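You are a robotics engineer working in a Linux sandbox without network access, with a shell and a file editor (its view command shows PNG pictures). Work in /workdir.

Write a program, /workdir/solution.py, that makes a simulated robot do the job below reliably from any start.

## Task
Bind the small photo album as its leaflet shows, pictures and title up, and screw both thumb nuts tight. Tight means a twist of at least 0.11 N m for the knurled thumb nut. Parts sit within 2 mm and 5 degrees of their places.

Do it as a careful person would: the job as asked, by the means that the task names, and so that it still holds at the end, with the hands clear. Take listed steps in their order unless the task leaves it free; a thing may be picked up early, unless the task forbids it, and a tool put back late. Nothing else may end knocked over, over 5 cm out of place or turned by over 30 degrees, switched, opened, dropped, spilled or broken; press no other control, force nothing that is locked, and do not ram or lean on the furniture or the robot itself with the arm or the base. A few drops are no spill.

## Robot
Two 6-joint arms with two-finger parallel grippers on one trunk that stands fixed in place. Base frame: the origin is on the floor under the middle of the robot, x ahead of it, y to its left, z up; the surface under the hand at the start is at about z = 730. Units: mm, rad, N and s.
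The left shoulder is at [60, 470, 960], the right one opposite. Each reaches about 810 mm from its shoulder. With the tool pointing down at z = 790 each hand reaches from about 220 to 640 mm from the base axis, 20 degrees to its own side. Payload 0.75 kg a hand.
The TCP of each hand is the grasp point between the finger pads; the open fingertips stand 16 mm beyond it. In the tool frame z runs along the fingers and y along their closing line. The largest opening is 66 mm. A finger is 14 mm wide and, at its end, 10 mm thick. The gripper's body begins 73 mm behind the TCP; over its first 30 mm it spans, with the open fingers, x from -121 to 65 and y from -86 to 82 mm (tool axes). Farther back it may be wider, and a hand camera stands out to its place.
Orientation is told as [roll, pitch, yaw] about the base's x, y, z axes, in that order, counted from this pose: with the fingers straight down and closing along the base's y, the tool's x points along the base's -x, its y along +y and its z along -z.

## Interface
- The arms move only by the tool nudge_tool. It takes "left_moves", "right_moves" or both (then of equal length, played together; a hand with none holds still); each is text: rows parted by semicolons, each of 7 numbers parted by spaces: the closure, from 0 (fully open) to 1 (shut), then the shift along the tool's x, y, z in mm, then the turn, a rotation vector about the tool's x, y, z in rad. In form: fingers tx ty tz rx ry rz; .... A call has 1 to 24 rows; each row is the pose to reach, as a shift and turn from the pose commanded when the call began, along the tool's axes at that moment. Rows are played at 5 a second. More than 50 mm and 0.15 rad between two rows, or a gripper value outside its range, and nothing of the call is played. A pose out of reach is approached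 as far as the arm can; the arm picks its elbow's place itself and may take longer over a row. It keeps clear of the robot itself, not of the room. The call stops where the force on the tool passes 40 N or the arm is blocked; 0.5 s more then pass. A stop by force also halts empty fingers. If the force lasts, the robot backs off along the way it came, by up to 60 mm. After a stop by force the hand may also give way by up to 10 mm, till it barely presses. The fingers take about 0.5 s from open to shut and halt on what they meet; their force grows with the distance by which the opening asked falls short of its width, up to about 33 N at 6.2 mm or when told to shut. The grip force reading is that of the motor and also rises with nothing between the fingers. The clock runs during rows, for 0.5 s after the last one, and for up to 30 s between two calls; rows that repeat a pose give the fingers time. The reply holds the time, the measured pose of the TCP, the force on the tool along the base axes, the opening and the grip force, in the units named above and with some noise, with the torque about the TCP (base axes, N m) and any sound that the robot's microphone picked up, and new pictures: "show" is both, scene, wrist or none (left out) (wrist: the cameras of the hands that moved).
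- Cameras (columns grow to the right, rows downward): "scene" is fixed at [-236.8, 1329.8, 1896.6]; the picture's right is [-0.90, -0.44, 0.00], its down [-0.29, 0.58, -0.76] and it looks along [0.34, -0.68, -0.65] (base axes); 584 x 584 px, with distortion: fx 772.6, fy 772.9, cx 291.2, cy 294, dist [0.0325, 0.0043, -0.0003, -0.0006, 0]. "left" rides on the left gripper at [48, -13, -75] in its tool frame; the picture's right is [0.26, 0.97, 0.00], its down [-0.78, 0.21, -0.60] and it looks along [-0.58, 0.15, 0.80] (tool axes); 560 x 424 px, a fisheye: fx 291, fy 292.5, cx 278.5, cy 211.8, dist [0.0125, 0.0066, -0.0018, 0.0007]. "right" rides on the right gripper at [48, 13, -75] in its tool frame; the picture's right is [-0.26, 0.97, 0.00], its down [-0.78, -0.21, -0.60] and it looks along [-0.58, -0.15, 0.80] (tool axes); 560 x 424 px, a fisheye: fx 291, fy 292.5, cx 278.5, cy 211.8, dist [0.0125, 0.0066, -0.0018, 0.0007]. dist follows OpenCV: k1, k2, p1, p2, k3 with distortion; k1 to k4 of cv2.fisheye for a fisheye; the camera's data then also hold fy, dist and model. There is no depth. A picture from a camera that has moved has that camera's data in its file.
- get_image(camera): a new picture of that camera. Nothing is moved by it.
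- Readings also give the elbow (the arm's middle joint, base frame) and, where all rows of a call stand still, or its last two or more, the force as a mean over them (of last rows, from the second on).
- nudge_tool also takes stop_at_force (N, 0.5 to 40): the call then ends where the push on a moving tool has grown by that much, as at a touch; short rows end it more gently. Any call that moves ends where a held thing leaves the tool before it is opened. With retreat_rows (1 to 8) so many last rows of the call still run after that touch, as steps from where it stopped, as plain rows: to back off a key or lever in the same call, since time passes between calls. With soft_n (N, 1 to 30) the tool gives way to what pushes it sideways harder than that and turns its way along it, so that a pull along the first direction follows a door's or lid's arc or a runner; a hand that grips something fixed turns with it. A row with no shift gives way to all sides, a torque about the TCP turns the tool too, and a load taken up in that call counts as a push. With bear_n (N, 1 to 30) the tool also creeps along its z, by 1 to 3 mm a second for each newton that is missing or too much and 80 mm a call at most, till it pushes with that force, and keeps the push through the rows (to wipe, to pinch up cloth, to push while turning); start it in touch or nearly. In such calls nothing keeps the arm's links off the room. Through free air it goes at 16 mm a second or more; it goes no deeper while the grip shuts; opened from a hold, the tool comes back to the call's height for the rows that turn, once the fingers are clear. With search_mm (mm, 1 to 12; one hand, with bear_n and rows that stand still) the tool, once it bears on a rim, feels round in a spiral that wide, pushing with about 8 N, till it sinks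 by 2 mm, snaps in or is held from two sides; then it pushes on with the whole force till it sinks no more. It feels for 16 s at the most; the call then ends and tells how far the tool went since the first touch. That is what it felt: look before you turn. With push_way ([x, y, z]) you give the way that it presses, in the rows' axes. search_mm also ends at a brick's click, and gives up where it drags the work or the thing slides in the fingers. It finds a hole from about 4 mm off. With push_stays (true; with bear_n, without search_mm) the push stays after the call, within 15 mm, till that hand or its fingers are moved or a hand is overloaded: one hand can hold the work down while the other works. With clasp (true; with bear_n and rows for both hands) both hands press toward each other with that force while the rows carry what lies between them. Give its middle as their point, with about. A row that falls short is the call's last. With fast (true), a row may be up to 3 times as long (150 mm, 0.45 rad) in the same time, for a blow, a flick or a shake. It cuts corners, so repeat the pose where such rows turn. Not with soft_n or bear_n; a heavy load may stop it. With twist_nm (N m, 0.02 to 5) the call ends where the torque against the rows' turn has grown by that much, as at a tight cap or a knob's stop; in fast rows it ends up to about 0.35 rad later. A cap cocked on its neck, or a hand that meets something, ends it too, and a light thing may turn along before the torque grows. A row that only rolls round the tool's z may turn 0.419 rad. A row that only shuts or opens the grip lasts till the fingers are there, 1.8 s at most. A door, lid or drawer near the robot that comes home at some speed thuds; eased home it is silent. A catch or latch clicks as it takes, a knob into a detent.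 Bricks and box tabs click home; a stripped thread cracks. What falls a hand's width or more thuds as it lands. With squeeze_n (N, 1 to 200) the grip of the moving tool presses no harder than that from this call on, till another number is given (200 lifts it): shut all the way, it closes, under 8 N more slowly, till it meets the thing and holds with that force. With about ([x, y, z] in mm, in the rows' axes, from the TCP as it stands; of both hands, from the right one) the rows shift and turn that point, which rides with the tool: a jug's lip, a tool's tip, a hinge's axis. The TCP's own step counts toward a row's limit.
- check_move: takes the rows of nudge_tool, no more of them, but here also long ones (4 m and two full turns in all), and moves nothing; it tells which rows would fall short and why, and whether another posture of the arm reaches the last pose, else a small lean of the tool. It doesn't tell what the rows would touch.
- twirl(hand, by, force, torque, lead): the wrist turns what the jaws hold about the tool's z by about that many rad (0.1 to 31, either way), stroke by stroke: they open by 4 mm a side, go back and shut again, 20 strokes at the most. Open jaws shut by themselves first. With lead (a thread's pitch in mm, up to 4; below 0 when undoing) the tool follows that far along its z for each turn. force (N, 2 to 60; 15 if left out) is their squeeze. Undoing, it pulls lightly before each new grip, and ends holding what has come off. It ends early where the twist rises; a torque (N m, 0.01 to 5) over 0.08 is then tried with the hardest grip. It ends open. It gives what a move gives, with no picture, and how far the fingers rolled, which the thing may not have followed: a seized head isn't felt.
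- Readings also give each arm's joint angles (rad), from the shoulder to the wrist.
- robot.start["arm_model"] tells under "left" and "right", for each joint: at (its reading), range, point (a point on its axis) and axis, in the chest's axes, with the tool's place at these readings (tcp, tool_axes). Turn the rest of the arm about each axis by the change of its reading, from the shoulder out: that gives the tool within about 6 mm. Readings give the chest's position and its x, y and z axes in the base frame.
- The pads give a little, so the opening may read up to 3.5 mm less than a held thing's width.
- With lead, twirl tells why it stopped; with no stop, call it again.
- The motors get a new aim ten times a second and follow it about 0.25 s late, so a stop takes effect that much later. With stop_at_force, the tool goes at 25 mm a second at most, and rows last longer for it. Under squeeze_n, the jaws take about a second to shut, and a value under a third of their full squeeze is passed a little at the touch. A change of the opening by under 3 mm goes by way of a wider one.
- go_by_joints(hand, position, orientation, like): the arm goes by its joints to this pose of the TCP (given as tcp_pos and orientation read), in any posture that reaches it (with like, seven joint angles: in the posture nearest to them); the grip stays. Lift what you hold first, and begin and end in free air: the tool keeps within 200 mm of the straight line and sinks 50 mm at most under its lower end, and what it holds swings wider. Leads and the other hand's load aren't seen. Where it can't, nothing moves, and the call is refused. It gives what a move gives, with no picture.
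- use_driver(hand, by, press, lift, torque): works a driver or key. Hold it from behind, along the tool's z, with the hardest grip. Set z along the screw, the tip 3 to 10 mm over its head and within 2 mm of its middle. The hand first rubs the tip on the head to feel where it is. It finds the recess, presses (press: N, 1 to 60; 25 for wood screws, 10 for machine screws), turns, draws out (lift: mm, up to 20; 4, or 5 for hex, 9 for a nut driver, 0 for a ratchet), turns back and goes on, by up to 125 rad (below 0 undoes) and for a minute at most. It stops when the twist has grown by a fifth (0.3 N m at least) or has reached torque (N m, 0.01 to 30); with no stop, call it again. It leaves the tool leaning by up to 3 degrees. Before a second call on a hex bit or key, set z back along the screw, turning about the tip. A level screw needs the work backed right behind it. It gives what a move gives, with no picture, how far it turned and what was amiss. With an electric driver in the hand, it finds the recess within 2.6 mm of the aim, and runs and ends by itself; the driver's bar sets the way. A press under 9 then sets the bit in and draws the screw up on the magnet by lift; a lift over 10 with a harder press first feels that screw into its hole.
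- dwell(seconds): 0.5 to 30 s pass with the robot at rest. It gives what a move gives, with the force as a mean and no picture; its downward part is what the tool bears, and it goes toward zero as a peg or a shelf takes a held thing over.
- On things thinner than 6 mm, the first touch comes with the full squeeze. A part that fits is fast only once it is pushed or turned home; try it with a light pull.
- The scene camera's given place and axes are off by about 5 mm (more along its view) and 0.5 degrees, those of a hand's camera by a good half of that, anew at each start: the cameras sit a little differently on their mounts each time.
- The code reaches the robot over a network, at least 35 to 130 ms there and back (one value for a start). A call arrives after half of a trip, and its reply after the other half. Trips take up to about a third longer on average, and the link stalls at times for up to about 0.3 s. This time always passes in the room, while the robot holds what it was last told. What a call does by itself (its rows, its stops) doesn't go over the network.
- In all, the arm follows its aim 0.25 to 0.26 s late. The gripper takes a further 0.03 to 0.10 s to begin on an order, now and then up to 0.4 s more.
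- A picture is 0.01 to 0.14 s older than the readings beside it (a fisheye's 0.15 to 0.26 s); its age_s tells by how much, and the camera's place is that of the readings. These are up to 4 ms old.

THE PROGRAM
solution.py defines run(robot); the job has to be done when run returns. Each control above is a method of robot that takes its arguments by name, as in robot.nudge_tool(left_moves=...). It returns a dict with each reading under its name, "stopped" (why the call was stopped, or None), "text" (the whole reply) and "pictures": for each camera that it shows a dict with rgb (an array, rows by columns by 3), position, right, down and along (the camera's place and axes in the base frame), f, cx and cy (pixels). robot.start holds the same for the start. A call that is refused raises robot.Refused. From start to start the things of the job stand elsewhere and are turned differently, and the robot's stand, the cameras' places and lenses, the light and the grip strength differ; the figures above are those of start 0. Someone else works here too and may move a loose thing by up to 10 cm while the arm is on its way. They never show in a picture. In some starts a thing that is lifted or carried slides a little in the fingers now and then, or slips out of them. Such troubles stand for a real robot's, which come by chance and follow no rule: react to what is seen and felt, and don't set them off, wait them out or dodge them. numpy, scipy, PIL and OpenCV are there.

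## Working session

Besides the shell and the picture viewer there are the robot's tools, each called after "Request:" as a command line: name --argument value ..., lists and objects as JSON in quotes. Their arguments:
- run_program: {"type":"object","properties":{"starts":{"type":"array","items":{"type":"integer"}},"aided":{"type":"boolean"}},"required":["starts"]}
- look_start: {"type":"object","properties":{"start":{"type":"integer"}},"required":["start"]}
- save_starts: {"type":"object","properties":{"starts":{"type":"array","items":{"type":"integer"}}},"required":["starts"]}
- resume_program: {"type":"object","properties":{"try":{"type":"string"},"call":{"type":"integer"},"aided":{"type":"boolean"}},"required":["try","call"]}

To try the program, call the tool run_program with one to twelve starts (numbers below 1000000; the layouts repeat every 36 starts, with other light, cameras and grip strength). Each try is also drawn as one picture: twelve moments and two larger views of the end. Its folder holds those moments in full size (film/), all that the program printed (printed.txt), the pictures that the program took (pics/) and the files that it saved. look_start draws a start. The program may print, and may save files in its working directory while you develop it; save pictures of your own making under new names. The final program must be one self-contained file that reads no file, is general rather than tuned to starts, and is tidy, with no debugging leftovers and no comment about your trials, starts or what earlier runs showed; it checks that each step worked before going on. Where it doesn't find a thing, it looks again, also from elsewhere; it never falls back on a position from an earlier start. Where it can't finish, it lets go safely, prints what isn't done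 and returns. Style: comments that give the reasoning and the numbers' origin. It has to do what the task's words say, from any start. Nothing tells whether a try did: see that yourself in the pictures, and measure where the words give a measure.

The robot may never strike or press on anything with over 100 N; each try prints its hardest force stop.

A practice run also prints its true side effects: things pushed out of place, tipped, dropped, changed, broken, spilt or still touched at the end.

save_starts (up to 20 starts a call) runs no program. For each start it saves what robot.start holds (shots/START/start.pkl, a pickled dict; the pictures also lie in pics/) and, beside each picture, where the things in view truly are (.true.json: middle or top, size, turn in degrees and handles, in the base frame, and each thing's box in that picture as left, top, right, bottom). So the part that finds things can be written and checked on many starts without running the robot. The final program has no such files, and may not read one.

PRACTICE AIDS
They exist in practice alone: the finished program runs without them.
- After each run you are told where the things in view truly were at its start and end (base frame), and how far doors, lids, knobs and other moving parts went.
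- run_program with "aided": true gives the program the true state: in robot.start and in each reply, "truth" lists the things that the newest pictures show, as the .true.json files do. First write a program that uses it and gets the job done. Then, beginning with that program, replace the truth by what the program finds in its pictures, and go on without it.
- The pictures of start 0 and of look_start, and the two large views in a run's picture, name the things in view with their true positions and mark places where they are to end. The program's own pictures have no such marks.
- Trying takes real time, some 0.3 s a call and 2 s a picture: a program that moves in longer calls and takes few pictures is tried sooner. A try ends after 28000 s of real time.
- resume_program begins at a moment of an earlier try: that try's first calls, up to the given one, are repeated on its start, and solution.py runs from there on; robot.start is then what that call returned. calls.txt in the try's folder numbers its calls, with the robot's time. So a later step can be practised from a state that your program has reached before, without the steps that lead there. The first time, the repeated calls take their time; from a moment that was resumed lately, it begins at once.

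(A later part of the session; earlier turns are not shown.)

```bash
cd /workdir; cat src/g_arm.py src/h_scene.py
```

```text
# ------------------------------------------------------------------------------------ the arms

TRAVEL_HEIGHT = 875.0       # of the TCP: what it holds clears the robot's stand and the posts
# While a joint turns backward or forward, its aim leads it by about this much (rad), against its
# friction and the arm's weight; the shoulder's lead also grows with its load. These are first
# values, and each arm learns its own as it moves.
LEADS = np.array([[-2.5, -16, -12.5, -2, -3, -2], [2.5, 4, 2, 2, 3, 3]]) / 1000
LEADS_PER_LOAD = np.array([[0, -12, 0, 0, 0, 0], [0, -3, 0, 0, 0, 0]]) / 1000
LEAST_STEPS = np.array([1, 2, 3, 1, 1, 1]) / 1000       # a joint sticks or overshoots below these


class Setback(Exception):
    """A step didn't work out as planned; the job looks afresh and tries again."""


class Stopped(Setback):
    """The robot ended a move by itself; where it then aims is no longer known."""


def tool_pose(x, y, z, yaw, tilt=0.0):
    """Fingers down, the camera toward the yaw; a tilt lowers the camera's side."""
    return flat_pose(x, y, z, yaw + np.pi) @ pose(rotation=FINGERS_DOWN @ turn((0, -tilt, 0)))


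def backed(tool, distance):
    """The tool drawn back upward, but in the plane between its fingers if it leans sideways."""
    return pose(unit((0, 0, 1) - tool[2, 1] * tool[:3, 1]) * distance) @ tool


class Arm:
    """Moves one hand to true poses, allowing for the arm's errors, its sag and its friction."""

    def __init__(self, robot, side):
        self.robot, self.side = robot, side
        self.kinematics = Kinematics(robot.start, side)
        self.read(robot.start)
        self.aim, self.learnt, self.lessons = self.joints, LEADS.copy(), np.zeros((2, 6))
        self.closure, self.cast = 0.0, None

    def read(self, reply):
        # The tool's pose is read more finely than the joints are, so they are taken from it.
        rotation = Rotation.from_euler("xyz", reply[self.side + "_orientation"]).as_matrix()
        reading = pose(reply[self.side + "_tcp_pos"], rotation @ FINGERS_DOWN)
        joints = np.array(reply[self.side + "_joint angles"])[JOINTS]
        finer = self.kinematics.joints_for_reading(reading, joints)
        self.joints = joints if finer is None else finer
        self.opening = reply[self.side + "_gripper_width"]

    @property
    def tool(self):
        return self.kinematics.true_pose(self.joints)

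    def leads(self, joints):
        return self.learnt + LEADS_PER_LOAD * self.kinematics.loads(joints)[0]

    @property
    def neutral(self):
        """The aims at which the joints press on nothing and their friction alone holds them."""
        return self.joints + self.leads(self.joints).mean(0)

    def reaches(self, *places):
        return all(self.kinematics.joints_for(place) is not None for place in places)

    def joints_for(self, place):
        joints = self.kinematics.joints_for(place)
        if joints is None:
            raise Setback(f"the {self.side} hand can't reach {place[:3, 3].round()}")
        return joints

    def play(self, aims, **options):
        """Commands one row for each of the joints' aims. Rows count from the last command."""
        while len(aims):
            start = self.kinematics.read_pose(self.aim)
            steps = (step_between(start, self.kinematics.read_pose(aim)) for aim in aims[:24])
            steps = list(itertools.takewhile(lambda step: np.linalg.norm(step[3:]) < 3, steps))
            rows = ";".join(" ".join(f"{number:.5f}" for number in (self.closure, *step))
                            for step in steps)
            reply = self.robot.nudge_tool(**{self.side + "_moves": rows}, **options)
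            self.aim, aims = aims[len(steps) - 1], aims[len(steps):]
            self.read(reply)
            record(self, 'play', reply)  # dbg
            if reply["stopped"]:
                self.aim = self.neutral
                raise Stopped(f"the {self.side} hand was {reply['stopped']}")
        return reply

    def take_aim(self):
        """Commands the arm to stay where it stands, so that its last command is known again."""
        self.aim = self.neutral
        reading = self.kinematics.read_pose(self.aim)
        orientation = Rotation.from_matrix(reading[:3, :3] @ FINGERS_DOWN).as_euler("xyz")
        self.read(self.robot.go_by_joints(
            hand=self.side, position=reading[:3, 3].tolist(), orientation=orientation.tolist(),
            like=np.insert(self.joints, 2, 0).tolist()))

    def follow(self, path, free=True):
        """Takes the joints along a path. Their aims first take up the friction, then lead them.

        `free` tells that the hand will touch nothing, so that the move shows the leads.
        """
        before, wanted = self.joints, path[-1] - self.joints
        way, lead = ((wanted > 0).astype(int), range(6)), self.aim - before
        usual = self.leads(path[-1])[way]
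        # A joint that is still stuck under the usual lead needs more for a small step.
        stuck = free & ((lead - usual) * wanted > 0) & (abs(wanted) < 0.008)
        needed = np.where(abs(wanted) < LEAST_STEPS, self.aim - path[-1],
                          np.where(stuck, lead, usual))
        self.play([joints + lead + (needed - lead) * min(1.0, (row + 1) / 2)
                   for row, joints in enumerate([before, *path])])
        # Joints stick and slip, so one move tells little: the leads are a running mean.
        moved = free & ((self.joints - before) * np.sign(wanted) > 0.008)
        self.lessons[way] += moved
        self.learnt[way] += (moved * np.clip(self.aim - self.joints - usual, -0.008, 0.008)
                             / np.minimum(self.lessons[way] + 2, 12))

    def relax(self):
        self.play([self.neutral] * 2)

    def trim(self, place, points, tolerance):
        """Brings points that ride with the tool over the spots where a pose would put them.

        The big joints stick and slip by more than a millimetre, so the wrist alone takes out a
        small miss. Returns how far the worst point still is off.
        """
        for left in range(6, -1, -1):
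            tool, jacobian = self.kinematics.jacobian(self.joints)
            misses = (carry(place, points) - carry(self.tool, points))[:, :2]
            worst = np.linalg.norm(misses, axis=1).max()
            if worst < tolerance or not left:
                say('      trim', 6 - left, 'worst %.2f' % worst)  # dbg
                return worst
            if worst > 4:
                self.glide(place, 3)
                continue
            slopes = np.vstack([(jacobian[:3, 3:].T + np.cross(jacobian[3:, 3:].T, lever)).T[:2]
                                for lever in np.asarray(points) @ tool[:3, :3].T])
            step = np.linalg.solve(slopes.T @ slopes + 400 * np.eye(3), slopes.T @ misses.ravel())
            self.follow([self.joints + np.r_[0, 0, 0, step] * share for share in self.eased(3)])

    @staticmethod
    def eased(rows):
        """Shares of a way that set off and arrive gently, at most 1.6 / rows apart."""
        rows = max(3, int(np.ceil(rows)))
        return (1 - np.cos(np.arange(1, rows + 1) * np.pi / rows)) / 2

    def glide(self, place, pace=20.0, free=True):
        """Goes straight to a pose nearby, at about `pace` mm a row.

        It goes slower where the joints turn by over 4 mrad a millimetre, or the arm would swing.
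        """
        start = self.tool
        step = step_between(start, place)

        def path(shares):
            last = self.joints
            for share in shares:
                last = self.kinematics.joints_for_reading(stepped(start, step * share), last)
                if last is None:
                    raise Setback(f"the {self.side} hand can't reach {place[:3, 3].round()}")
                yield last - self.kinematics.slack(last, self.kinematics.errors)

        turns = abs(list(path((0.5, 1)))[1] - self.joints)
        length = max(np.linalg.norm(step[:3]), turns[:3].max() / 0.004)
        rows = max(length / pace, np.linalg.norm(step[3:]) / 0.07)
        self.follow(list(path(self.eased(rows))), free)

    def sink(self, depth, pace):
        """Goes down from where the hand stands, so that a trim is kept, until it may touch."""
        self.glide(backed(self.tool, -depth), pace, free=False)

    def press(self, depth):
        """Lowers the shoulder alone, which drags nothing sideways; returns how far the hand sank.

        A hand that is held up presses with about a newton for each millimetre that it is short.
        """
        height, lever = self.tool[2, 3], self.kinematics.jacobian(self.joints)[1][2, 1]
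        step = np.eye(6)[1] * -depth / lever
        self.follow([self.joints + step * share for share in self.eased(3)], free=False)
        return height - self.tool[2, 3]

    def roll(self, angle, pace=0.4, **options):
        """Turns the last joint alone, to an angle that counts anticlockwise from its middle."""
        goal = np.r_[self.aim[:5], angle * self.kinematics.unscrews]
        rows = int(abs(goal[5] - self.aim[5]) / pace) + 1
        return self.play([*np.linspace(self.aim, goal, rows + 1)[1:], goal], **options)

    def swing(self, goal):
        """Turns all joints evenly, which keeps a hand that points down at about its height."""
        way = [self.kinematics.read_pose(joints) for joints in np.linspace(self.joints, goal, 9)]
        steps = np.array([step_between(*pair) for pair in itertools.pairwise(way)])
        rows = 8 * np.linalg.norm(steps.reshape(-1, 2, 3) / [[27], [0.082]], axis=2).max()
        self.follow([self.joints + (goal - self.joints) * share for share in self.eased(rows)])

    def rise(self, height=TRAVEL_HEIGHT):
        missing = height - self.tool[2, 3]
        if missing > 10:
            self.glide(raised(self.tool, missing))

    def travel(self, place):
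        """Goes to a pose by way of the travelling height."""
        ways = [raised(place, max(0.0, TRAVEL_HEIGHT - less - place[2, 3])) for less in (0, 20, 40)]
        above = next((way for way in ways if self.reaches(way)), ways[0])
        goal = self.joints_for(above)
        self.rise()
        self.swing(goal)
        if above[2, 3] > place[2, 3]:
            self.glide(place)

    def park(self):
        """Draws the hand back to its own side, clear of the work and of the other arm."""
        side = np.sign(self.kinematics.shoulder[1])
        self.travel(tool_pose(330, side * 500, 980, np.pi))

    def grip(self, opening, **options):
        self.closure = np.clip(1 - opening / FULL_OPENING, 0, 1)
        self.play([self.aim] * 3, **options)

    def look(self):
        """A picture, taken after the arm has had time to come to rest."""
        picture = self.play([self.aim] * 2, show="wrist")["pictures"][self.side]
        view = View(self.kinematics, picture, self.joints, self.opening)
        if self.cast is not None:
            view.balance(self.cast)
        record(self, 'look', view)  # dbg
        return view
# ----------------------------------------------------------------------------------- the scene

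PARTS_LEVEL = 747.0     # most parts lie on a rest, with their upper side at about this height
UNMOVED = spread(1.5, 1.5, 1, 0.02, 0.012, 0.015)       # how a part seems to move between postures


def shown(view, colour, points):
    """How likely each point is to show a material, and whether the picture holds it at all."""
    pixels = view.pixels(points).reshape(1, -1, 2)
    return sample(view.colour(colour), pixels)[0], sample(view.clear, pixels)[0] > 0


def share_shown(views, colour, points):
    likes, seen = np.hstack([shown(view, colour, points) for view in views])
    return (likes * seen).sum() / max(seen.sum(), len(points) / 5)


def plausible(fit):
    """Whether a part could rest there; the leaflet's drawings stand upright and higher."""
    lean = abs(fit.pose[2, 0]) if fit.shape is SPACER_STRIP else lean_of(fit.pose)
    return 715 < fit.pose[2, 3] < 800 and (fit.shape is NUT or lean < 0.7)


def sightings_in(view, shapes):
    """What a picture shows of these kinds of parts. The finds stay with the picture."""
    unsought = [shape for shape in shapes if shape not in view.sightings]
    plan = Plan(view, PARTS_LEVEL) if unsought else None
    for shape in unsought:
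        view.sightings[shape] = [Sighting(fit) for fit in find_in_view(shape, plan)
                                 if plausible(fit)]
    return [sighting for shape in shapes for sighting in view.sightings[shape]]


def jig_shown(view, place):
    """How clearly a picture shows pine around the back cover and posts on it, if it lies so."""
    rim = np.vstack([patch(190, 0, middle=(0, 42 * a)) for a in (-1, 1)])
    posts = [np.array([(x, HOLE_Y, z) for z in range(10, 33, 2)]) for x in (-HOLE_X, HOLE_X)]
    return (share_shown([view], "pine", carry(place, rim))
            * min(share_shown([view], "brass", carry(place, post)) for post in posts)) ** 2


def landmarks(views):
    """Sightings of the covers and pages, for a calibration; as yet they may differ by 45 mm."""
    shapes, chosen = [BACK_COVER, FRONT_COVER, *PAGES], []
    finds = [(view, sighting) for view in views for sighting in sightings_in(view, shapes)]
    for shape in shapes:
        own = sorted(((view, s, s.place()) for view, s in finds if s.key is shape),
                     key=lambda find: find[1].support)
        votes = np.array([jig_shown(view, place) if shape is BACK_COVER else sighting.support
                          for view, sighting, place in own])
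        if len(own) and votes.max() > 0.05:
            agree = np.array([[np.linalg.norm((a - b)[:2, 3]) < 45 and a[:3, 0] @ b[:3, 0] > 0.9
                               for *_, a in own] for *_, b in own])
            best = itertools.compress(own, agree[np.argmax(agree @ votes)])
            chosen += {view: sighting for view, sighting, _ in best}.values()
    return chosen


class Ground:
    """Where the pictures have shown free table and pine wood; newer pictures outweigh older."""

    CELL = 3.0
    SPOTS = grid(np.arange(100, 790, CELL), np.arange(-520, 680, CELL))

    def __init__(self):
        self.free, self.pine, self.table = np.zeros((3, *self.SPOTS.shape[:2]), np.float32)

    def add(self, view):
        eye = view.pose[:3, 3] - (0, 0, TABLE)
        slant = np.linalg.norm(self.SPOTS[..., :2] - eye[:2], axis=2) / eye[2]
        trust = np.clip(1.4 - slant, 0, 0.7)        # none beyond 55 degrees off the plumb
        for height in (TABLE + 15, TABLE + 1):      # a rest's top and foot
            pixels = view.pixels(self.SPOTS + (0, 0, height))
            weight = trust * sample(view.clear, pixels)
            pine, bare = (sample(view.colour(name), pixels) for name in ("pine", "bare"))
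            self.pine += weight * bare * (pine - 2 * (bare - pine) - self.pine) / 2
        self.free += weight * (sample(view.colour("table"), pixels) - self.free)
        # The table is what lies between the larger patches of its wood.
        wood = cv2.findNonZero(np.uint8(cv2.blur(self.free, (9, 9)) > 0.6))
        if wood is not None:
            cv2.fillConvexPoly(self.table, cv2.convexHull(wood), 1)

    def cells(self, points):
        """The indices of the cells that hold these points."""
        index = np.int32((points[..., :2] - self.SPOTS[0, 0, :2]) / self.CELL + 0.5)
        return tuple(np.clip(index[..., 1 - k], 0, self.free.shape[k] - 1) for k in (0, 1))

    def rests(self, jig):
        """Pose and length of each rest: the rectangle that takes in most pine and least table."""
        pine, found = self.pine * self.table, []
        pine[self.cells(carry(jig, patch(260, 104, step=2)))] = -0.3
        for length in REST_LENGTHS:
            size = (round(length / self.CELL) | 1, round(REST_WIDTH / self.CELL) | 1)
            best, place = 0.1 * size[0] * size[1], None
            for turned, place_of in turned_maps(pine, pine > 0.3, self.SPOTS, (self.CELL,) * 2,
                                                (40, 16), 1.5):
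                _, score, _, cell = cv2.minMaxLoc(box_sum(turned, size))
                if score > best:
                    best, place = score, raised(place_of(*cell), TABLE)
            if place is not None:
                found.append((place, length))
                pine[self.cells(carry(place, patch(length + 12, REST_WIDTH + 12, step=2)))] = -0.3
        return found


def same_spot(shape, place, other):
    if shape is NUT:
        return np.linalg.norm((place - other)[:2] @ (0, 0, NUT_HEIGHT / 2, 1)) < 14
    return overlap(place, other, shape.width) > 0.45


class Part:
    """A loose part as it was last seen."""

    def __init__(self, shape, place):
        self.shape, self.support = shape, 0
        self.seen = False       # by the latest pictures
        self.laid = False       # where it lies, by the robot
        self.put_at(place)

    def put_at(self, place):
        self.pose, self.covariance, self.views = place, spread(5, 5, 5, 0.1, 0.1, 0.1), []

    def take_over(self, fit):
        """Adopts a new fit, but keeps the pictures that showed the part better."""
        before = self.middle
        self.pose, self.covariance, self.seen = fit.pose, fit.covariance, True
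        moved = np.linalg.norm(self.middle - before)
        if moved > 5 or fit.support > 0.4 * self.support:
            self.support, self.views = fit.support, fit.views
        self.laid = self.laid and moved < 20

    @property
    def middle(self):
        return carry(self.pose, (0, 0, self.shape.height / 2))

    @property
    def may_be_rolled(self):
        """Whether a spacer may lean sideways, which the pictures hardly show.

        Rolled by over 11 degrees, its diagonal, it turns on in the jaws and levers the posts over.
        Only one that rests on two different heights can lie so, unless it was laid there with care.
        """
        pitch, roll = abs(self.pose[2, :2])
        return self.shape is SPACER_STRIP and not self.laid and (pitch > 0.035 or roll > 0.26)

    def is_at(self, place):
        return same_spot(self.shape, place, self.pose)

    def gap_over(self, points):
        """How far the part's underside is above each point; NaN where it isn't above or below."""
        up = self.pose[2, :3]
        own = carry(inverse(self.pose), points)
        gaps = -own[:, 2] / up[2]
        inside = (abs(own + gaps[:, None] * up)[:, :2] < (LENGTH / 2, self.shape.width / 2)).all(1)
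        return np.where(inside, gaps, np.nan)

    def lies_on(self, other):
        """Whether this part is in the way of lifting another."""
        if other is self or other.shape is NUT and self.shape is NUT:
            return False
        if self.shape is NUT:
            return other.gap_over(self.middle[None])[0] < 0
        points = carry(other.pose, other.shape.top(3) * (1, 1, 0.5))
        gaps = self.gap_over(points) + self.shape.thickness / 2
        shared = np.isfinite(gaps)
        if shared.sum() < 3:
            return False
        evidence = np.clip(gaps[shared].mean() / 5, -1, 1)
        # Where a spacer meets a leaf, the colour tells better than the heights which is on top.
        for spacer, leaf, sign in ((self, other, 1), (other, self, -1)):
            if spacer.shape is SPACER_STRIP and leaf.shape not in (SPACER_STRIP, NUT):
                for view in spacer.views:
                    grey, seen = shown(view, "grey", points[shared])
                    evidence += sign * ((2 * grey - 1) * seen).sum() / (len(grey) + 40)
        return evidence > 0


class Scene:
    """The jig, the rests and the parts that are not yet on the posts."""

    def __init__(self, jig):
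        self.jig = flat_pose(*jig[:2, 3], JIG_TOP, yaw_of(jig))
        self.ground, self.rests, self.parts = Ground(), [], []
        self.stacked = []       # the leaves on the posts
        self.nutted = {}        # for each post that has a nut, by its x: whether that is tight

    @property
    def stack_height(self):
        """The height at which the next leaf will rest; a spacer is as thick as the photos."""
        return COVER + sum(shape.thickness for shape in self.stacked)

    @property
    def next_shape(self):
        return (LEAVES + [NUT])[len(self.stacked)]

    @property
    def free_post(self):
        return -HOLE_X if HOLE_X in self.nutted else HOLE_X

    def seats(self, shape):
        """The poses in which a part of this kind is in its place, if its turn were now."""
        if shape is NUT:
            return [self.post(self.free_post) @ flat_pose(0, 0, -NUT_SINKS, yaw)
                    for yaw in np.arange(12) * np.pi / 6]
        seat = self.jig @ pose((0, HOLE_Y - shape.hole_y, self.stack_height))
        return [seat, seat @ HALF_TURN] if shape is SPACER_STRIP else [seat]

    def post(self, x):
        """The pose of a post's tip."""
        return self.jig @ pose((x, HOLE_Y, POST_TOP))

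    def offsets(self, shape, place):
        """For each hole of a part at this pose: its distance from its post, and its height over
        the place where it belongs."""
        seat = min(self.seats(shape), key=lambda seat: -seat[:3, 0] @ place[:3, 0])
        misses = carry(place, shape.holes) - carry(seat, shape.holes)
        return np.linalg.norm(misses[:, :2], axis=1), misses[:, 2]

    def is_threaded(self, shape, place):
        """Whether the part whose turn it is has the posts through its holes, if it lies so."""
        aside, above = self.offsets(shape, place)
        if shape is NUT:    # one that stands beside the post is 8 mm from it at least
            return shape is self.next_shape and aside[0] < 6 and above[0] < NUT_SINKS + 2
        return (shape is self.next_shape and aside.max() < 3 and place[2, 2] > 0.95
                and -5 < above.min() and above.max() < POST_TOP - self.stack_height - 3)

    def is_over_seat(self, part):
        """Whether a loose part reaches over the stack."""
        points = carry(inverse(self.jig), carry(part.pose, part.shape.top()))
        over = (abs(points[:, :2]) < (LENGTH / 2 + 2, LEAF_WIDTH / 2 + 2)).all(1)
        return (over & (points[:, 2] > self.stack_height + 1)).any()

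    def surface(self, without):
        """Points, a millimetre apart, on the upper side of everything but one part."""
        fixtures = [(raised(self.jig, TABLE - JIG_TOP), JIG)]
        fixtures += [(place, rest_patches(length)) for place, length in self.rests]
        points = [carry(place, patch(length, width, height, 1, middle))
                  for place, patches in fixtures for length, width, height, middle in patches]
        # Beside a spacer the photos of the page below stand as high as the spacer will.
        top = self.stacked[-1] if self.stacked else BACK_COVER
        top = PAGES[0] if top.is_page else BACK_COVER
        things = [(top, raised(self.jig, self.stack_height - top.thickness))]
        things += [(NUT, self.post(x)) for x in self.nutted]
        things += [(part.shape, part.pose) for part in self.parts if part is not without]
        return np.vstack(points + [carry(place, shape.top(1)) for shape, place in things])

    def of(self, shape):
        return [part for part in self.parts if part.shape is shape]

    def update(self, views):
        """Takes in new pictures, made with empty hands."""
        shapes, finds = dict.fromkeys(LEAVES[len(self.stacked):] + [NUT]), []
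        for view in views:
            self.ground.add(view)
            finds += [(view, sighting) for sighting in sightings_in(view, shapes)]
        self.rests = self.ground.rests(self.jig)
        finds.sort(key=lambda find: -find[1].support)
        self.parts = [part for shape in shapes for part in self.revise(shape, finds, views)]
        self.parts = [part for part in self.parts if not self.is_mirage(part)]

    def revise(self, shape, finds, views):
        """The parts of one kind: those that the pictures confirm or at least don't rule out."""
        known, fits, found = self.of(shape), [], []
        for view, guess in [(view, s.place()) for view, s in finds if s.key is shape]:
            on_table = self.ground.table[self.ground.cells(guess[:3, 3])]
            if on_table and not any(same_spot(shape, guess, fit.pose) for _, fit in fits):
                fit = confirmed(shape, views, guess, first_doubt(view, guess), shape is NUT)
                fits += [(fit.support, fit)] if fit else []
        # What is known of a part counts too, unless a fresh find explains the pictures better.
        for part in known:
            part.seen = False
            fit = confirmed(shape, views, part.pose, part.covariance + UNMOVED)
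            fits += [(1.2 * fit.support, fit)] if fit else []
        for _, fit in sorted(fits, key=lambda entry: -entry[0]):
            if not any(part.is_at(fit.pose) for part in found):
                found.append(next((part for part in known
                                   if part.is_at(fit.pose) and part not in found),
                                  Part(shape, fit.pose)))
                found[-1].take_over(fit)
        unseen = [part for part in known if part not in found
                  and not any(other.is_at(part.pose) for other in found)
                  and share_shown(views, "bare", carry(part.pose, shape.core)) < 0.35 + 0.3 * (shape is NUT)]
        parts = sorted(found, key=lambda part: -part.support) + unseen
        return parts if shape in (SPACER_STRIP, NUT) else parts[:1]

    def is_mirage(self, part):
        """Whether a find is a part that is in its place already, or a spot in a photo."""
        if part.shape is SPACER_STRIP and self.stacked:
            top = self.seats(SPACER_STRIP)[0]
            below = part.middle[2] < top[2, 3] - 1 or self.stacked[-1] is SPACER_STRIP
            return below and part.is_at(top) and np.linalg.norm(part.middle - top[:3, 3]) < 9
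        if part.shape is NUT:
            on_post = any(part.is_at(self.post(x)) for x in self.nutted)
            around = part.middle + ring(6) * 6
            return on_post or any((leaf.gap_over(around) > -PAGE_PHOTOS).all()
                                  for leaf in self.parts if leaf.shape.is_page)
        return False


def confirmed(shape, views, guess, doubt, any_way_up=False):
    """A fit to the four pictures that show a spot best, if two of them bear it out."""
    def worth(view):
        seen = shown(view, "bare", carry(guess, shape.top(10)))[1].mean()
        return seen / np.linalg.norm(view.pose[:3, 3] - guess[:3, 3]) ** 2 if seen > 0.25 else 0

    views = sorted(filter(worth, views), key=worth)[-4:]
    if len(views) < 2:
        return None
    fit = Fit(shape, views, guess, doubt)
    if any_way_up and believable(fit):
        fit = fit_nut(views, fit.pose)
    least = (8, 0.5) if shape is NUT else (12, 0.25)
    agreeing = sum(w.sum() > least[0] and w.mean() > least[1] for w in fit.weights if len(w))
    solid = share_shown(views, "bare", carry(fit.pose, shape.core)) < 0.2
    return fit if believable(fit) and plausible(fit) and agreeing >= 2 and solid else None
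```

```bash
cd /workdir; cat src/i_planning.py src/j_survey.py src/y_dbg.py
```

```text
# ------------------------------------------------------------------------------------ planning
# A hold is a part's pose in the tool's axes. Choices are weighed by costs without a unit.

GRIP_DEPTH = 2.5            # how far the fingertips reach below a leaf where there is room
NUT_DEPTH = 5.5             # and beyond the middle of a nut's head
TILTS = np.radians(np.arange(-30, 51, 5))       # beyond these the gripper's body meets the table
REGRASP_COST = 4.0          # of laying a part down somewhere better and taking it again
STAND_FRONT, STAND_TOP = 184.0, 847.0           # the robot's own stand, with a margin
# The hand's outermost points: the ends of the fingers' rail, the camera, the bracket opposite
# to it and the fingers' backs.
HAND = np.array([(x, side * y, z) for side in (-1, 1) for x, y, z in (
    (10, 86, -73), (-10, 86, -73), (65, 15, -73), (65, 15, -100), (-110, 20, -88),
    (-125, 20, -125), (-24, 30, -38), (10, 45, -55), (-10, 45, -55))], float)


def opening_for(shape):
    """Five millimetres to spare on each side, as far as the gripper opens."""
    return min(FULL_OPENING, shape.width + 10)


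def spots_of(places, points):
    """The same points carried by each of several poses."""
    turned = np.asarray(points, float) @ places[..., :3, :3].swapaxes(-1, -2)
    return turned + places[..., None, :3, 3]


def tilt_of(tools):
    return np.arctan2(-tools[..., 2, 0], -tools[..., 2, 2])


def reach_costs(arm, tools):
    """An arm's cost for each pose; it is endless where the hand would meet the robot's stand."""
    points = spots_of(tools, HAND)
    meets = ((points[..., 0] < STAND_FRONT) & (points[..., 2] < STAND_TOP)).any(-1)
    return np.where(meets, np.inf, arm.kinematics.stretch(tools))


class Relief:
    """The heights of all that the hand must keep clear of, with 2 mm to spare all round."""

    CELL = 1.5
    CORNER, SIZE = np.array([0.0, -600.0]), np.array([600, 900])
    BODY = patch(180, 164, -73, 26, middle=(-28, 0))        # the gripper's, from its description

    def __init__(self, scene, without):
        points = scene.surface(without)
        points = points[np.argsort(points[:, 2])]
        heights = np.full(self.SIZE, TABLE, np.float32)
        heights[self.cells(points)] = points[:, 2]
        self.heights, self.wide, self.broad = (cv2.dilate(heights, np.ones((cells, cells)))
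                                               for cells in (3, 9, 17))

    def cells(self, points):
        index = np.clip(np.int32((points[..., :2] - self.CORNER) / self.CELL), 0, self.SIZE - 1)
        return index[..., 0], index[..., 1]

    def under(self, points):
        return self.heights[self.cells(points)]

    def lift(self, tools, shape=None, wide=False):
        """How far the tool must rise from each pose to grip or free a part there, or stay shut.

        With `wide` the fingers keep 6 mm away from things.
        """
        held, inner = (shape.width / 2, opening_for(shape) / 2) if shape else (0, 0)
        finger = [(x, y, FINGERTIP) for x in (-7, 0, 7)
                  for y in (held, inner, inner + 5, inner + 9.5)]
        finger += [(x, inner + y, FINGERTIP - rise) for rise in (12, 40)
                   for x in (-7 - 0.35 * rise, 0, 8 + 0.2 * rise) for y in (0, 9.5 + 0.5 * rise)]
        fingers = spots_of(tools, np.vstack([finger, np.multiply(finger, (1, -1, 1))]))
        body = spots_of(tools, self.BODY)
        below = (self.wide if wide else self.heights)[self.cells(fingers)]
        return np.maximum((below - fingers[..., 2]).max(1, initial=0),
                          (self.broad[self.cells(body)] - body[..., 2]).max(1) + 3)


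# Across a leaf, with the camera toward either end, at any offset from the middle and any tilt.
LEAF_GRASPS = np.array([flip @ tool_pose(offset, 0, 0, 0, tilt) @ pose((0, 0, -FINGERTIP))
                        for flip in (np.eye(4), HALF_TURN) for offset in range(-75, 76, 10)
                        for tilt in TILTS])


def rolled(place, angle, height=0.0):
    """A leaf's pose, turned about a line along it."""
    return place @ pose((0, 0, height), (angle, 0, 0)) @ pose((0, 0, -height))


def grip_frame(part):
    """A part's pose as the hand takes it. A spacer is too narrow to tell its roll."""
    if part.shape is not SPACER_STRIP:
        return part.pose
    return rolled(part.pose, -np.arctan2(*part.pose[2, 1:3]), SPACER / 2)


def leaf_grasps(part, relief):
    """Poses of the tool at a leaf or spacer, what each lacks of the full depth, and its cost."""
    shape, place = part.shape, grip_frame(part)
    # The hand leans sideways as the leaf does, or 3 degrees less so that its lower finger gets
    # deeper. Gripped more askew, a leaf turns onto its edge in the jaws.
    eases = (0, -0.05 * np.sign(place[2, 1])) if abs(place[2, 1]) > 0.05 else (0,)
    frames = np.repeat([rolled(place, ease) for ease in eases], len(LEAF_GRASPS), axis=0)
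    tools = frames @ np.tile(LEAF_GRASPS, (len(eases), 1, 1))
    corners = [(x, side * shape.width / 2, FINGERTIP) for side in (-1, 1) for x in (-7, 7)]
    higher_tip = spots_of(inverse(place) @ tools, corners)[..., 2].reshape(-1, 2, 2).min(2).max(1)
    tools[:, :3, 3] -= frames[:, :3, 2] * (higher_tip + GRIP_DEPTH)[:, None]
    lift = relief.lift(tools, shape)
    tools[:, :3, 3] += frames[:, :3, 2] * lift[:, None]
    # Under 1.5 mm of bite a grasp grows doubtful; on a page the photos' edge may still catch.
    lacking = np.maximum(0, lift - GRIP_DEPTH - (shape.thickness - 1.5))
    return tools, lift, (0.15 * lift + (0.8 if shape.is_page else 2.0) * lacking ** 1.5
                         + 0.12 * np.minimum(relief.lift(tools, shape, wide=True), 5))


def nut_grasps(part, relief):
    """Poses of the tool at a nut's head. The jaws close across the axis of one that leans."""
    axis, asides = part.pose[:3, 2], np.array([-3.5, 0, 3.5])
    yaws = np.arange(24) * np.pi / 12
    if lean_of(part.pose) > 0.3:
        yaws = np.arctan2(axis[1], axis[0]) + np.array([0, np.pi])
    tools = np.array([tool_pose(*carry(part.pose, (0, 0, NUT_HEAD)), yaw, tilt)
                      @ pose((aside, 0, NUT_DEPTH - FINGERTIP))
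                      for yaw in yaws for tilt in TILTS for aside in asides])
    lift = relief.lift(tools, NUT)
    tools[:, 2, 3] += lift
    # Laid down at the utmost tilt, the nut should stand nearly upright.
    tilts = tilt_of(inverse(part.pose) @ tools)
    return tools, lift, ((lift / 2.5) ** 2 + abs(np.resize(asides, len(tools))) / 3
                         + abs(tilts - np.clip(tilts, TILTS[0], TILTS[-1])) / 0.05)


def seating_costs(arm, shape, grasps, seats, relief, leeway=1.0):
    """What it costs to bring a part to each seat (rows) with each grasp (in the part's axes).

    Also returns how far above its seat it must be let go, which is little for a leaf: one that
    falls down the posts tends to wedge. A spacer is let go over the photos beside it.
    """
    tools = (np.array(seats)[:, None] @ grasps).reshape(-1, 4, 4)
    lift = relief.lift(tools, shape)
    tilt = tilt_of(tools)
    limit = {SPACER_STRIP: 3.0, NUT: -3.5}.get(shape, 0.0) + 4 * leeway
    possible = ((lift < limit) & (abs(tools[:, 2, 1]) < 0.09 * leeway)
                & (abs(tilt - 0.1) < 0.45 + 0.1 * leeway))
    costs = np.where(possible, reach_costs(arm, tools) + (tilt / 0.38) ** 2, np.inf)
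    return costs.reshape(len(seats), -1), lift.reshape(len(seats), -1)


def offset_costs(shape, grasps):
    """Best is 20 mm toward the camera's end: then the camera sees both holes of a held leaf."""
    offsets = spots_of(grasps, [(0, 0, FINGERTIP)])[:, 0, 0] * -np.sign(grasps[:, 1, 1])
    return ((offsets - 20) / (30 if shape is SPACER_STRIP else 45)) ** 2 * (shape is not NUT)


def failure_costs(tools, failures):
    """Poses near one at which the hand has failed are shunned."""
    apart = [np.linalg.norm((tools - failure)[:, :3, 1:] * (60, 20, 1), axis=(1, 2))
             for failure in failures]
    return sum(3 * np.exp(-(distance / 20) ** 2) for distance in apart)


def reaches_from_above(arm, tool):
    return arm.reaches(tool, backed(tool, 100))


class Grasp:
    """The cheapest way to take a part: straight to its seat or, failing that, to lay it down.

    A hand that is `poised` over the part stays there unless another grasp is clearly better.
    """

    def __init__(self, scene, arms, part, seats, failures, poised=None):
        self.part, self.wanted, self.cost = part, bool(seats) and not part.may_be_rolled, np.inf
        shape, relief = part.shape, Relief(scene, part)
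        tools, lifts, costs = (nut_grasps if shape is NUT else leaf_grasps)(part, relief)
        costs = costs + failure_costs(tools, failures)
        grasps = inverse(grip_frame(part)) @ tools
        awkward = offset_costs(shape, grasps) + (tilt_of(tools) / 0.9) ** 2
        options = []
        for arm in arms:
            taking = costs + reach_costs(arm, tools)
            if poised:
                apart = np.linalg.norm((tools - poised.tool)[:, :3] * (40, 40, 40, 1), axis=(1, 2))
                taking += np.where(arm is poised.arm, np.minimum(apart / 40, 0.8), 0.8)
            ways = [(None, REGRASP_COST * bool(seats) + awkward / 2)]
            if self.wanted:
                ways += zip(seats, seating_costs(arm, shape, grasps, seats, relief)[0] + awkward)
            options += [(taking[i] + cost[i], arm, seat, i) for seat, cost in ways
                        for i in np.flatnonzero(taking + cost < 60)]
        reaches = functools.cache(lambda arm, i: reaches_from_above(arm, tools[i]))
        for total, arm, seat, i in sorted(options, key=lambda option: option[0])[:600]:
            if reaches(arm, i) and (seat is None or reaches_from_above(arm, seat @ grasps[i])):
                self.cost, self.arm, self.tool, self.lift = total, arm, tools[i], lifts[i]
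                self.direct = seat is not None  # dbg
                break


class Pull:
    """The cheapest way to draw a leaf from where the hand can't straddle it.

    That is close to the robot's stand or far out. The shut fingers reach in at a slant, hook
    behind the leaf near one end and go by `way`, toward the middle of the arm's reach.
    """

    def __init__(self, scene, arms, part, failures):
        self.part, self.cost, relief = part, np.inf, Relief(scene, part)
        across, lengths = unit(np.cross(part.pose[:3, 0], (0, 0, 1))), np.arange(0, 81, 5.0)
        for side, offset, swerve, tilt in itertools.product((-1, 1), (-75, -60, -45, 45, 60, 75),
                                                            (-0.4, 0, 0.4), (0.55, 0.7)):
            edge = carry(part.pose, (offset, side * part.shape.width / 2, 0))
            way = turn((0, 0, swerve)) @ across * side
            hook = edge - across * side * (6 + 10 * abs(swerve)) - (0, 0, GRIP_DEPTH)
            tool = tool_pose(*hook, np.arctan2(way[1], way[0]), tilt) @ pose((-7, 0, -FINGERTIP))
            lifts = relief.lift(np.array([pose(way * length) @ tool for length in lengths]))
            front = edge + (lengths + part.shape.width + 3)[:, None] * way
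            count = np.cumprod((lifts < GRIP_DEPTH + 2) & (relief.under(front) < edge[2] + 4)).sum()
            if count < 6:
                continue
            tool, way = raised(tool, lifts[:count].max()), way * lengths[count - 1]
            for arm in arms:
                middle = (380, arm.kinematics.shoulder[1] / 2)
                before, after = (np.linalg.norm(spot[:2] - middle) for spot in (edge, edge + way))
                cost = (2 * REGRASP_COST + after / 200 + (after - before) / 25 + abs(swerve) + tilt
                        + (reach_costs(arm, tool[None]) + failure_costs(tool[None], failures))[0])
                if after < before - 15 and cost < self.cost and arm.reaches(tool, pose(way) @ tool):
                    self.cost, self.arm, self.tool, self.way = cost, arm, tool, way


def plan_seating(scene, arm, part, hold, seats=None):
    """The seat for a held part and the height over it at which to let go; None if none suits."""
    seats, grasp = seats or scene.seats(part.shape), inverse(hold)
    costs, lifts = seating_costs(arm, part.shape, grasp[None], seats, Relief(scene, part), 1.8)
    return next(((seats[i], lifts[i, 0]) for i in np.argsort(costs[:, 0])
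                 if costs[i, 0] < np.inf and reaches_from_above(arm, seats[i] @ grasp)), None)


def resting_places(scene, shape, relief):
    """Level poses in which a part can lie, on free table or across a rest, and their costs."""
    ground = scene.ground
    free = (ground.free > 0.5) & (relief.under(ground.SPOTS) == TABLE)
    room = cv2.distanceTransform(cv2.medianBlur(np.uint8(free), 3), cv2.DIST_L2, 3) * ground.CELL
    spots = ground.SPOTS[::4, ::4][room[::4, ::4] > shape.width / 2 + 12] + (0, 0, TABLE)
    places = np.tile([flat_pose(0, 0, 0, yaw) for yaw in np.arange(24) * np.pi / 12],
                     (len(spots), 1, 1))
    places[:, :3, 3] = np.repeat(spots, 24, axis=0)
    outline = patch(shape.length, shape.width, step=12)
    spare = room[ground.cells(spots_of(places, outline))].min(1, initial=99)
    places, costs = places[spare > 5], 10 / np.minimum(spare[spare > 5], 25)
    # Rails give the fingers room to reach below a leaf. Laid over one rail only, it tips by some
    # degrees until its other end is on the table.
    across = [(rest @ flat_pose(x, y, RAIL_HEIGHT, np.radians(side * 90 + skew)), abs(y) / 70)
              for rest, length in scene.rests for side in (-1, 1) for skew in (-30, -15, 0, 15, 30)
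              for y in (-100, -80, -12, 0, 12, 80, 100) for x in np.arange(-length, length, 8)
              if abs(x) + 60 * abs(np.tan(np.radians(skew))) + shape.width / 4 + 15 < length / 2]
    if across and shape is not NUT:
        across, tipping = map(np.array, zip(*across))
        around = spots_of(across, patch(shape.length + 10, shape.width + 10, step=8))
        clear = (np.isin(relief.under(around) - TABLE, (0, REST_BOARD, RAIL_HEIGHT)).all(1)
                 & (ground.table[ground.cells(around)].mean(1) > 0.9))
        places, costs = np.vstack([places, across[clear]]), np.r_[costs, tipping[clear]]
    return places, costs + np.linalg.norm(places[:, :2, 3] - scene.jig[:2, 3], axis=1) / 300


def plan_parking(scene, arms, arm, part, grasp):
    """Where to lay a held part down so that it can be taken to its seat from there.

    `grasp` is the tool's pose in the part's axes. Returns the part's pose as it is let go.
    """
    shape, relief = part.shape, Relief(scene, part)
    places, costs = resting_places(scene, shape, relief)
    costs += reach_costs(arm, places @ grasp)
    order = np.argsort(costs)[:min(4000, np.isfinite(costs).sum())]
    places, costs = places[order], costs[order]
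    # The next grasps that would do, reckoned with the fingertips as low as the part's underside.
    nexts = np.array([flip @ tool_pose(offset * (shape is not NUT), 0, 7 * abs(np.sin(tilt)), 0, tilt)
                      @ pose((0, 0, -FINGERTIP)) for flip in (np.eye(4), HALF_TURN)
                      for offset in (20, 40) for tilt in TILTS[2:-2:2]])
    onward = np.full(len(places), 2 * REGRASP_COST)
    for other in arms:
        seating = seating_costs(other, shape, nexts, scene.seats(shape), relief)[0].min(0)
        onward = np.minimum(onward, (reach_costs(other, places[:, None] @ nexts) + seating
                                     + offset_costs(shape, nexts)).min(1, initial=np.inf))
    lifts = relief.lift(places @ grasp, shape)
    for i in np.argsort(costs + onward + lifts / 8)[:400]:
        place = raised(places[i], lifts[i])
        if reaches_from_above(arm, place @ grasp):
            return place
    return None


def choose(scene, arms, failures, poised=None):
    """The next move: the part whose turn it is or else what lies on it or over its seat."""
    shape, options = scene.next_shape, []
    for part in scene.of(shape):
        first, moves = next((other for other in scene.parts if scene.is_over_seat(other)), part), 0
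        while moves < 3 and (upper := [other for other in scene.parts if other.lies_on(first)]):
            first, moves = upper[0], moves + 1
        plan = Grasp(scene, arms, first, scene.seats(shape) * (first.shape is shape), failures, poised)
        if plan.cost > 2 * REGRASP_COST and first.shape is not NUT:
            plan = min(plan, Pull(scene, arms, first, failures), key=lambda plan: plan.cost)
        # A part with few edges found may be half hidden, or not there at all.
        doubtful = part.support < 60 and shape is not NUT
        options.append((plan.cost + 10 * moves + 2 * doubtful, plan))
    cost, plan = min(options, key=lambda option: option[0], default=(np.inf, None))
    return plan if cost < np.inf else None
# ------------------------------------------------------------------------------ looking around

# Stations of the tool as x and y from the jig, height, yaw and tilt; y and yaw are mirrored for
# the right arm. The camera looks back past the fingers, away from the side that its yaw tells.
OVERVIEW = [(-75, 330, 980, np.pi, -0.25), (65, 330, 980, np.pi, -0.2), (185, 300, 960, np.pi, 0),
            (65, 480, 980, np.pi / 2, -0.1), (65, 330, 980, np.pi / 2, 0),
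            (65, 170, 960, np.pi / 2, 0)]
AT_THE_JIG = [(0, 20, 880, np.pi / 2, 0), (0, 40, 860, np.pi / 2, 0.3),
              (30, 10, 880, -np.pi / 2, -0.2), (50, 40, 900, np.pi, 0)]
AHEAD = np.array([335.0, 0.0])      # the middle of the space that both arms reach


class Hands:
    """Both arms. They take turns, because one that is close by bends the other's way."""

    def __init__(self, robot):
        self.arms = [Arm(robot, side) for side in ("left", "right")]
        self.arm, self.priors = self.arms[1], {}
        for arm in self.arms:
            arm.take_aim()

    def use(self, arm):
        if arm is not self.arm:
            self.arm.park()
            self.arm = arm

    def look_from(self, x, y, z, yaw, tilt):
        """A picture from this station or the nearest within reach, in a list; else none."""
        arm = self.arm
        home = np.array([360, 0.6 * arm.kinematics.shoulder[1]])
        for share, swerve in itertools.product(np.arange(0, 0.9, 0.08), (0, 0.3, -0.3)):
            place = tool_pose(*((x, y) + share * (home - (x, y))), z, yaw + swerve, tilt)
            if arm.reaches(place):
                arm.travel(place)
                return [arm.look()]
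        return []

    def tour(self, arm, stations, origin):
        """Pictures from some stations. The table ends sooner on the right than on the left."""
        self.use(arm)
        arm.grip(FULL_OPENING)
        side, scale = (1, 1.0) if arm.side == "left" else (-1, 0.55)
        return [view for x, y, z, yaw, tilt in stations for view in
                self.look_from(origin[0] + x, origin[1] + side * scale * y, z, side * yaw, tilt)]

    def gauge_camera(self, views):
        """Learns a camera's place on the tool and its colour cast from its first pictures."""
        arm = self.arm
        arm.kinematics.errors[10:], information = calibrate_mount(views)
        prior = np.diag(ERROR_SIGMA ** -2.0)
        prior[10:, 10:] = np.linalg.inv(np.linalg.inv(information)
                                        + spread(0.3, 0.3, 0.3, 0.001, 0.001, 0.001))
        self.priors[arm.kinematics] = (arm.kinematics.errors.copy(), prior)
        for view in views:
            view.refresh()
        arm.cast = colour_cast(views)
        for view in views:
            view.balance(arm.cast)

    def survey(self):
        """Looks over the table with both hands, learns the arms' errors and finds the parts."""
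        views, origin = [], AHEAD
        for arm in self.arms:
            own = self.tour(arm, OVERVIEW, origin)
            self.gauge_camera(own)
            views += own
            origin = self.find_jig(views, origin)[:2, 3]
            views += self.tour(arm, AT_THE_JIG, origin)
        scene = Scene(self.find_jig(views, origin))
        scene.update(views)
        return scene

    def find_jig(self, views, origin):
        """Calibrates the arms with these pictures, and with more if they don't show the jig."""
        for shift in ((0, -120), (60, 100), (-40, -200), None):
            sightings = landmarks(views)
            if sum(sighting.key is BACK_COVER for sighting in sightings) >= 2:
                places = calibrate(self.priors, sightings)
                say('calibrated', len(sightings), 'misfit', np.percentile([s.misfit for s in sightings], [50, 80, 95]), show(places[BACK_COVER]))  # dbg
                for view in views:
                    view.refresh()
                return places[BACK_COVER]
            if shift:
                views += self.tour(self.arm, OVERVIEW[-2:] + AT_THE_JIG[-1:], origin + shift)
        raise Setback("the jig with the back cover isn't to be seen")

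    def look_at(self, scene, spot):
        """Looks at a spot from three sides, with the arm that is nearer to it."""
        self.use(min(self.arms, key=lambda arm: np.linalg.norm(arm.kinematics.shoulder - spot)
                     - 60 * (arm is self.arm)))
        self.arm.grip(FULL_OPENING)
        toward = self.arm.kinematics.shoulder - spot
        yaws = np.arctan2(toward[1], toward[0]) + np.array([-0.9, 0, 0.9])
        scene.update([view for yaw in yaws for view in self.look_from(
            spot[0] + 60 * np.cos(yaw), spot[1] + 60 * np.sin(yaw), 910, yaw, 0)])

    def search(self, scene, attempt):
        """Looks over the whole table again, each time from other places and other sides."""
        shift = 45 * ring(5)[2 * attempt % 5, :2]
        stations = [(x, y, z - 40, yaw + 0.5 * (-1) ** attempt, tilt) for x, y, z, yaw, tilt in OVERVIEW]
        stations += [(0, 330, 920, 0, 0), (0, 130, 920, 0.3, 0), (170, 90, 920, 2.4, 0.2)]
        for arm in sorted(self.arms, key=lambda arm: arm is not self.arm):
            scene.update(self.tour(arm, stations, scene.jig[:2, 3] + shift))
import pickle, time, sys, os, types, io
LOG = []
LIVE = [None]


def say(*a):
    if LIVE[0] is None or LIVE[0].__dict__.get('offline'):
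        print(*a)
    else:
        with open('say.txt', 'a') as f:
            print('[%d %.0fs]' % (LIVE[0].n, time.process_time()), *a, file=f)


def record(arm, what, data):
    if what == 'look':
        data.number = LIVE[0].n
    elif what == 'follow':
        LOG.append(dict(n=LIVE[0].n, h=arm.side, aim=arm.aim, q=arm.joints, **data))


class Tap:
    """Logs the replies (without pictures' pixels) so that a try can be replayed offline."""
    def __init__(self, robot, n=0):
        self.robot, self.n, self.start, self.Refused = robot, n, robot.start, robot.Refused
        LIVE[0] = self
        np.set_printoptions(precision=2, suppress=True, linewidth=200)
        self.keep('start', {}, robot.start)

    def keep(self, name, args, reply):
        slim = dict(reply, pictures={k: {a: b for a, b in p.items() if a != 'rgb'} for k, p in (reply.get('pictures') or {}).items()})
        with open('calls.pkl', 'ab') as f:
            pickle.dump((self.n, name, args, slim), f)

    def __getattr__(self, name):
        def call(**args):
            reply = getattr(self.robot, name)(**args)
            self.n += 1
            self.keep(name, args, reply)
            sounds = [l for l in reply['text'].split('\n') if 'sound' in l or 'heard' in l]
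            if reply.get('stopped') or sounds:
                say('   !', name, str(reply.get('stopped'))[:150], sounds)
            return reply
        return call


def named():
    return {k: v for k, v in [(s.name, s) for s in globals().values() if isinstance(s, Shape)] + [(s.name, s) for s in PAGES]
            + [(k, v) for k, v in globals().items() if isinstance(v, type) and v.__module__ == Shape.__module__]}


def freeze(obj, path):
    names = {id(v): k for k, v in named().items()}

    class P(pickle.Pickler):
        def persistent_id(self, o):
            if o is LIVE[0]:
                return 'robot'
            if isinstance(o, np.ndarray) and o.shape[:2] == (424, 560):
                return 'picture'
            return names.get(id(o))
    with open(path, 'wb') as f:
        P(f).dump(obj)


def thaw(path):
    names = dict(named(), robot=LIVE[0], picture=None)

    class U(pickle.Unpickler):
        def persistent_load(self, k):
            return names[k]
    with open(path, 'rb') as f:
        return U(f).load()


def show(p):
    return np.r_[p[:3, 3], np.degrees(np.arctan2(p[2, 1], p[2, 2])), np.degrees(-np.arcsin(p[2, 0])), np.degrees(yaw_of(p))].round(1)


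def sb(a, b):
    s = step_between(a, b)
    return np.r_[s[:3], np.degrees(s[3:])].round(1)


def tell(scene, arms=None):
    if arms and not LIVE[0].__dict__.get('offline'):
        pickle.dump(([(a.kinematics.errors, a.cast) for a in arms], scene.jig), open('cal.pkl', 'wb'))
    say('  scene:', '; '.join('%s %s n%d' % (p.shape.name[:3], show(p.pose).round().astype(int).tolist(), p.support) for p in scene.parts),
        '| rests', [show(r)[[0, 1, 5]].round().astype(int).tolist() for r, _ in scene.rests])


def describe(p):
    if p is None:
        return 'None'
    g = inverse(p.part.pose) @ p.tool
    return '%s %s %s cost %.1f at %s n%d off %.0f tilt %.0f ask %.0f %s' % (
        type(p).__name__, p.part.shape.name, p.arm.side, p.cost, show(p.part.pose), p.part.support, carry(g, (0, 0, 16))[0] * -np.sign(g[1, 1]),
        np.degrees(tilt_of(p.tool)), np.degrees(g[2, 1]), 'lift %.1f %s' % (p.lift, 'direct' * p.direct) if isinstance(p, Grasp) else p.way)
```

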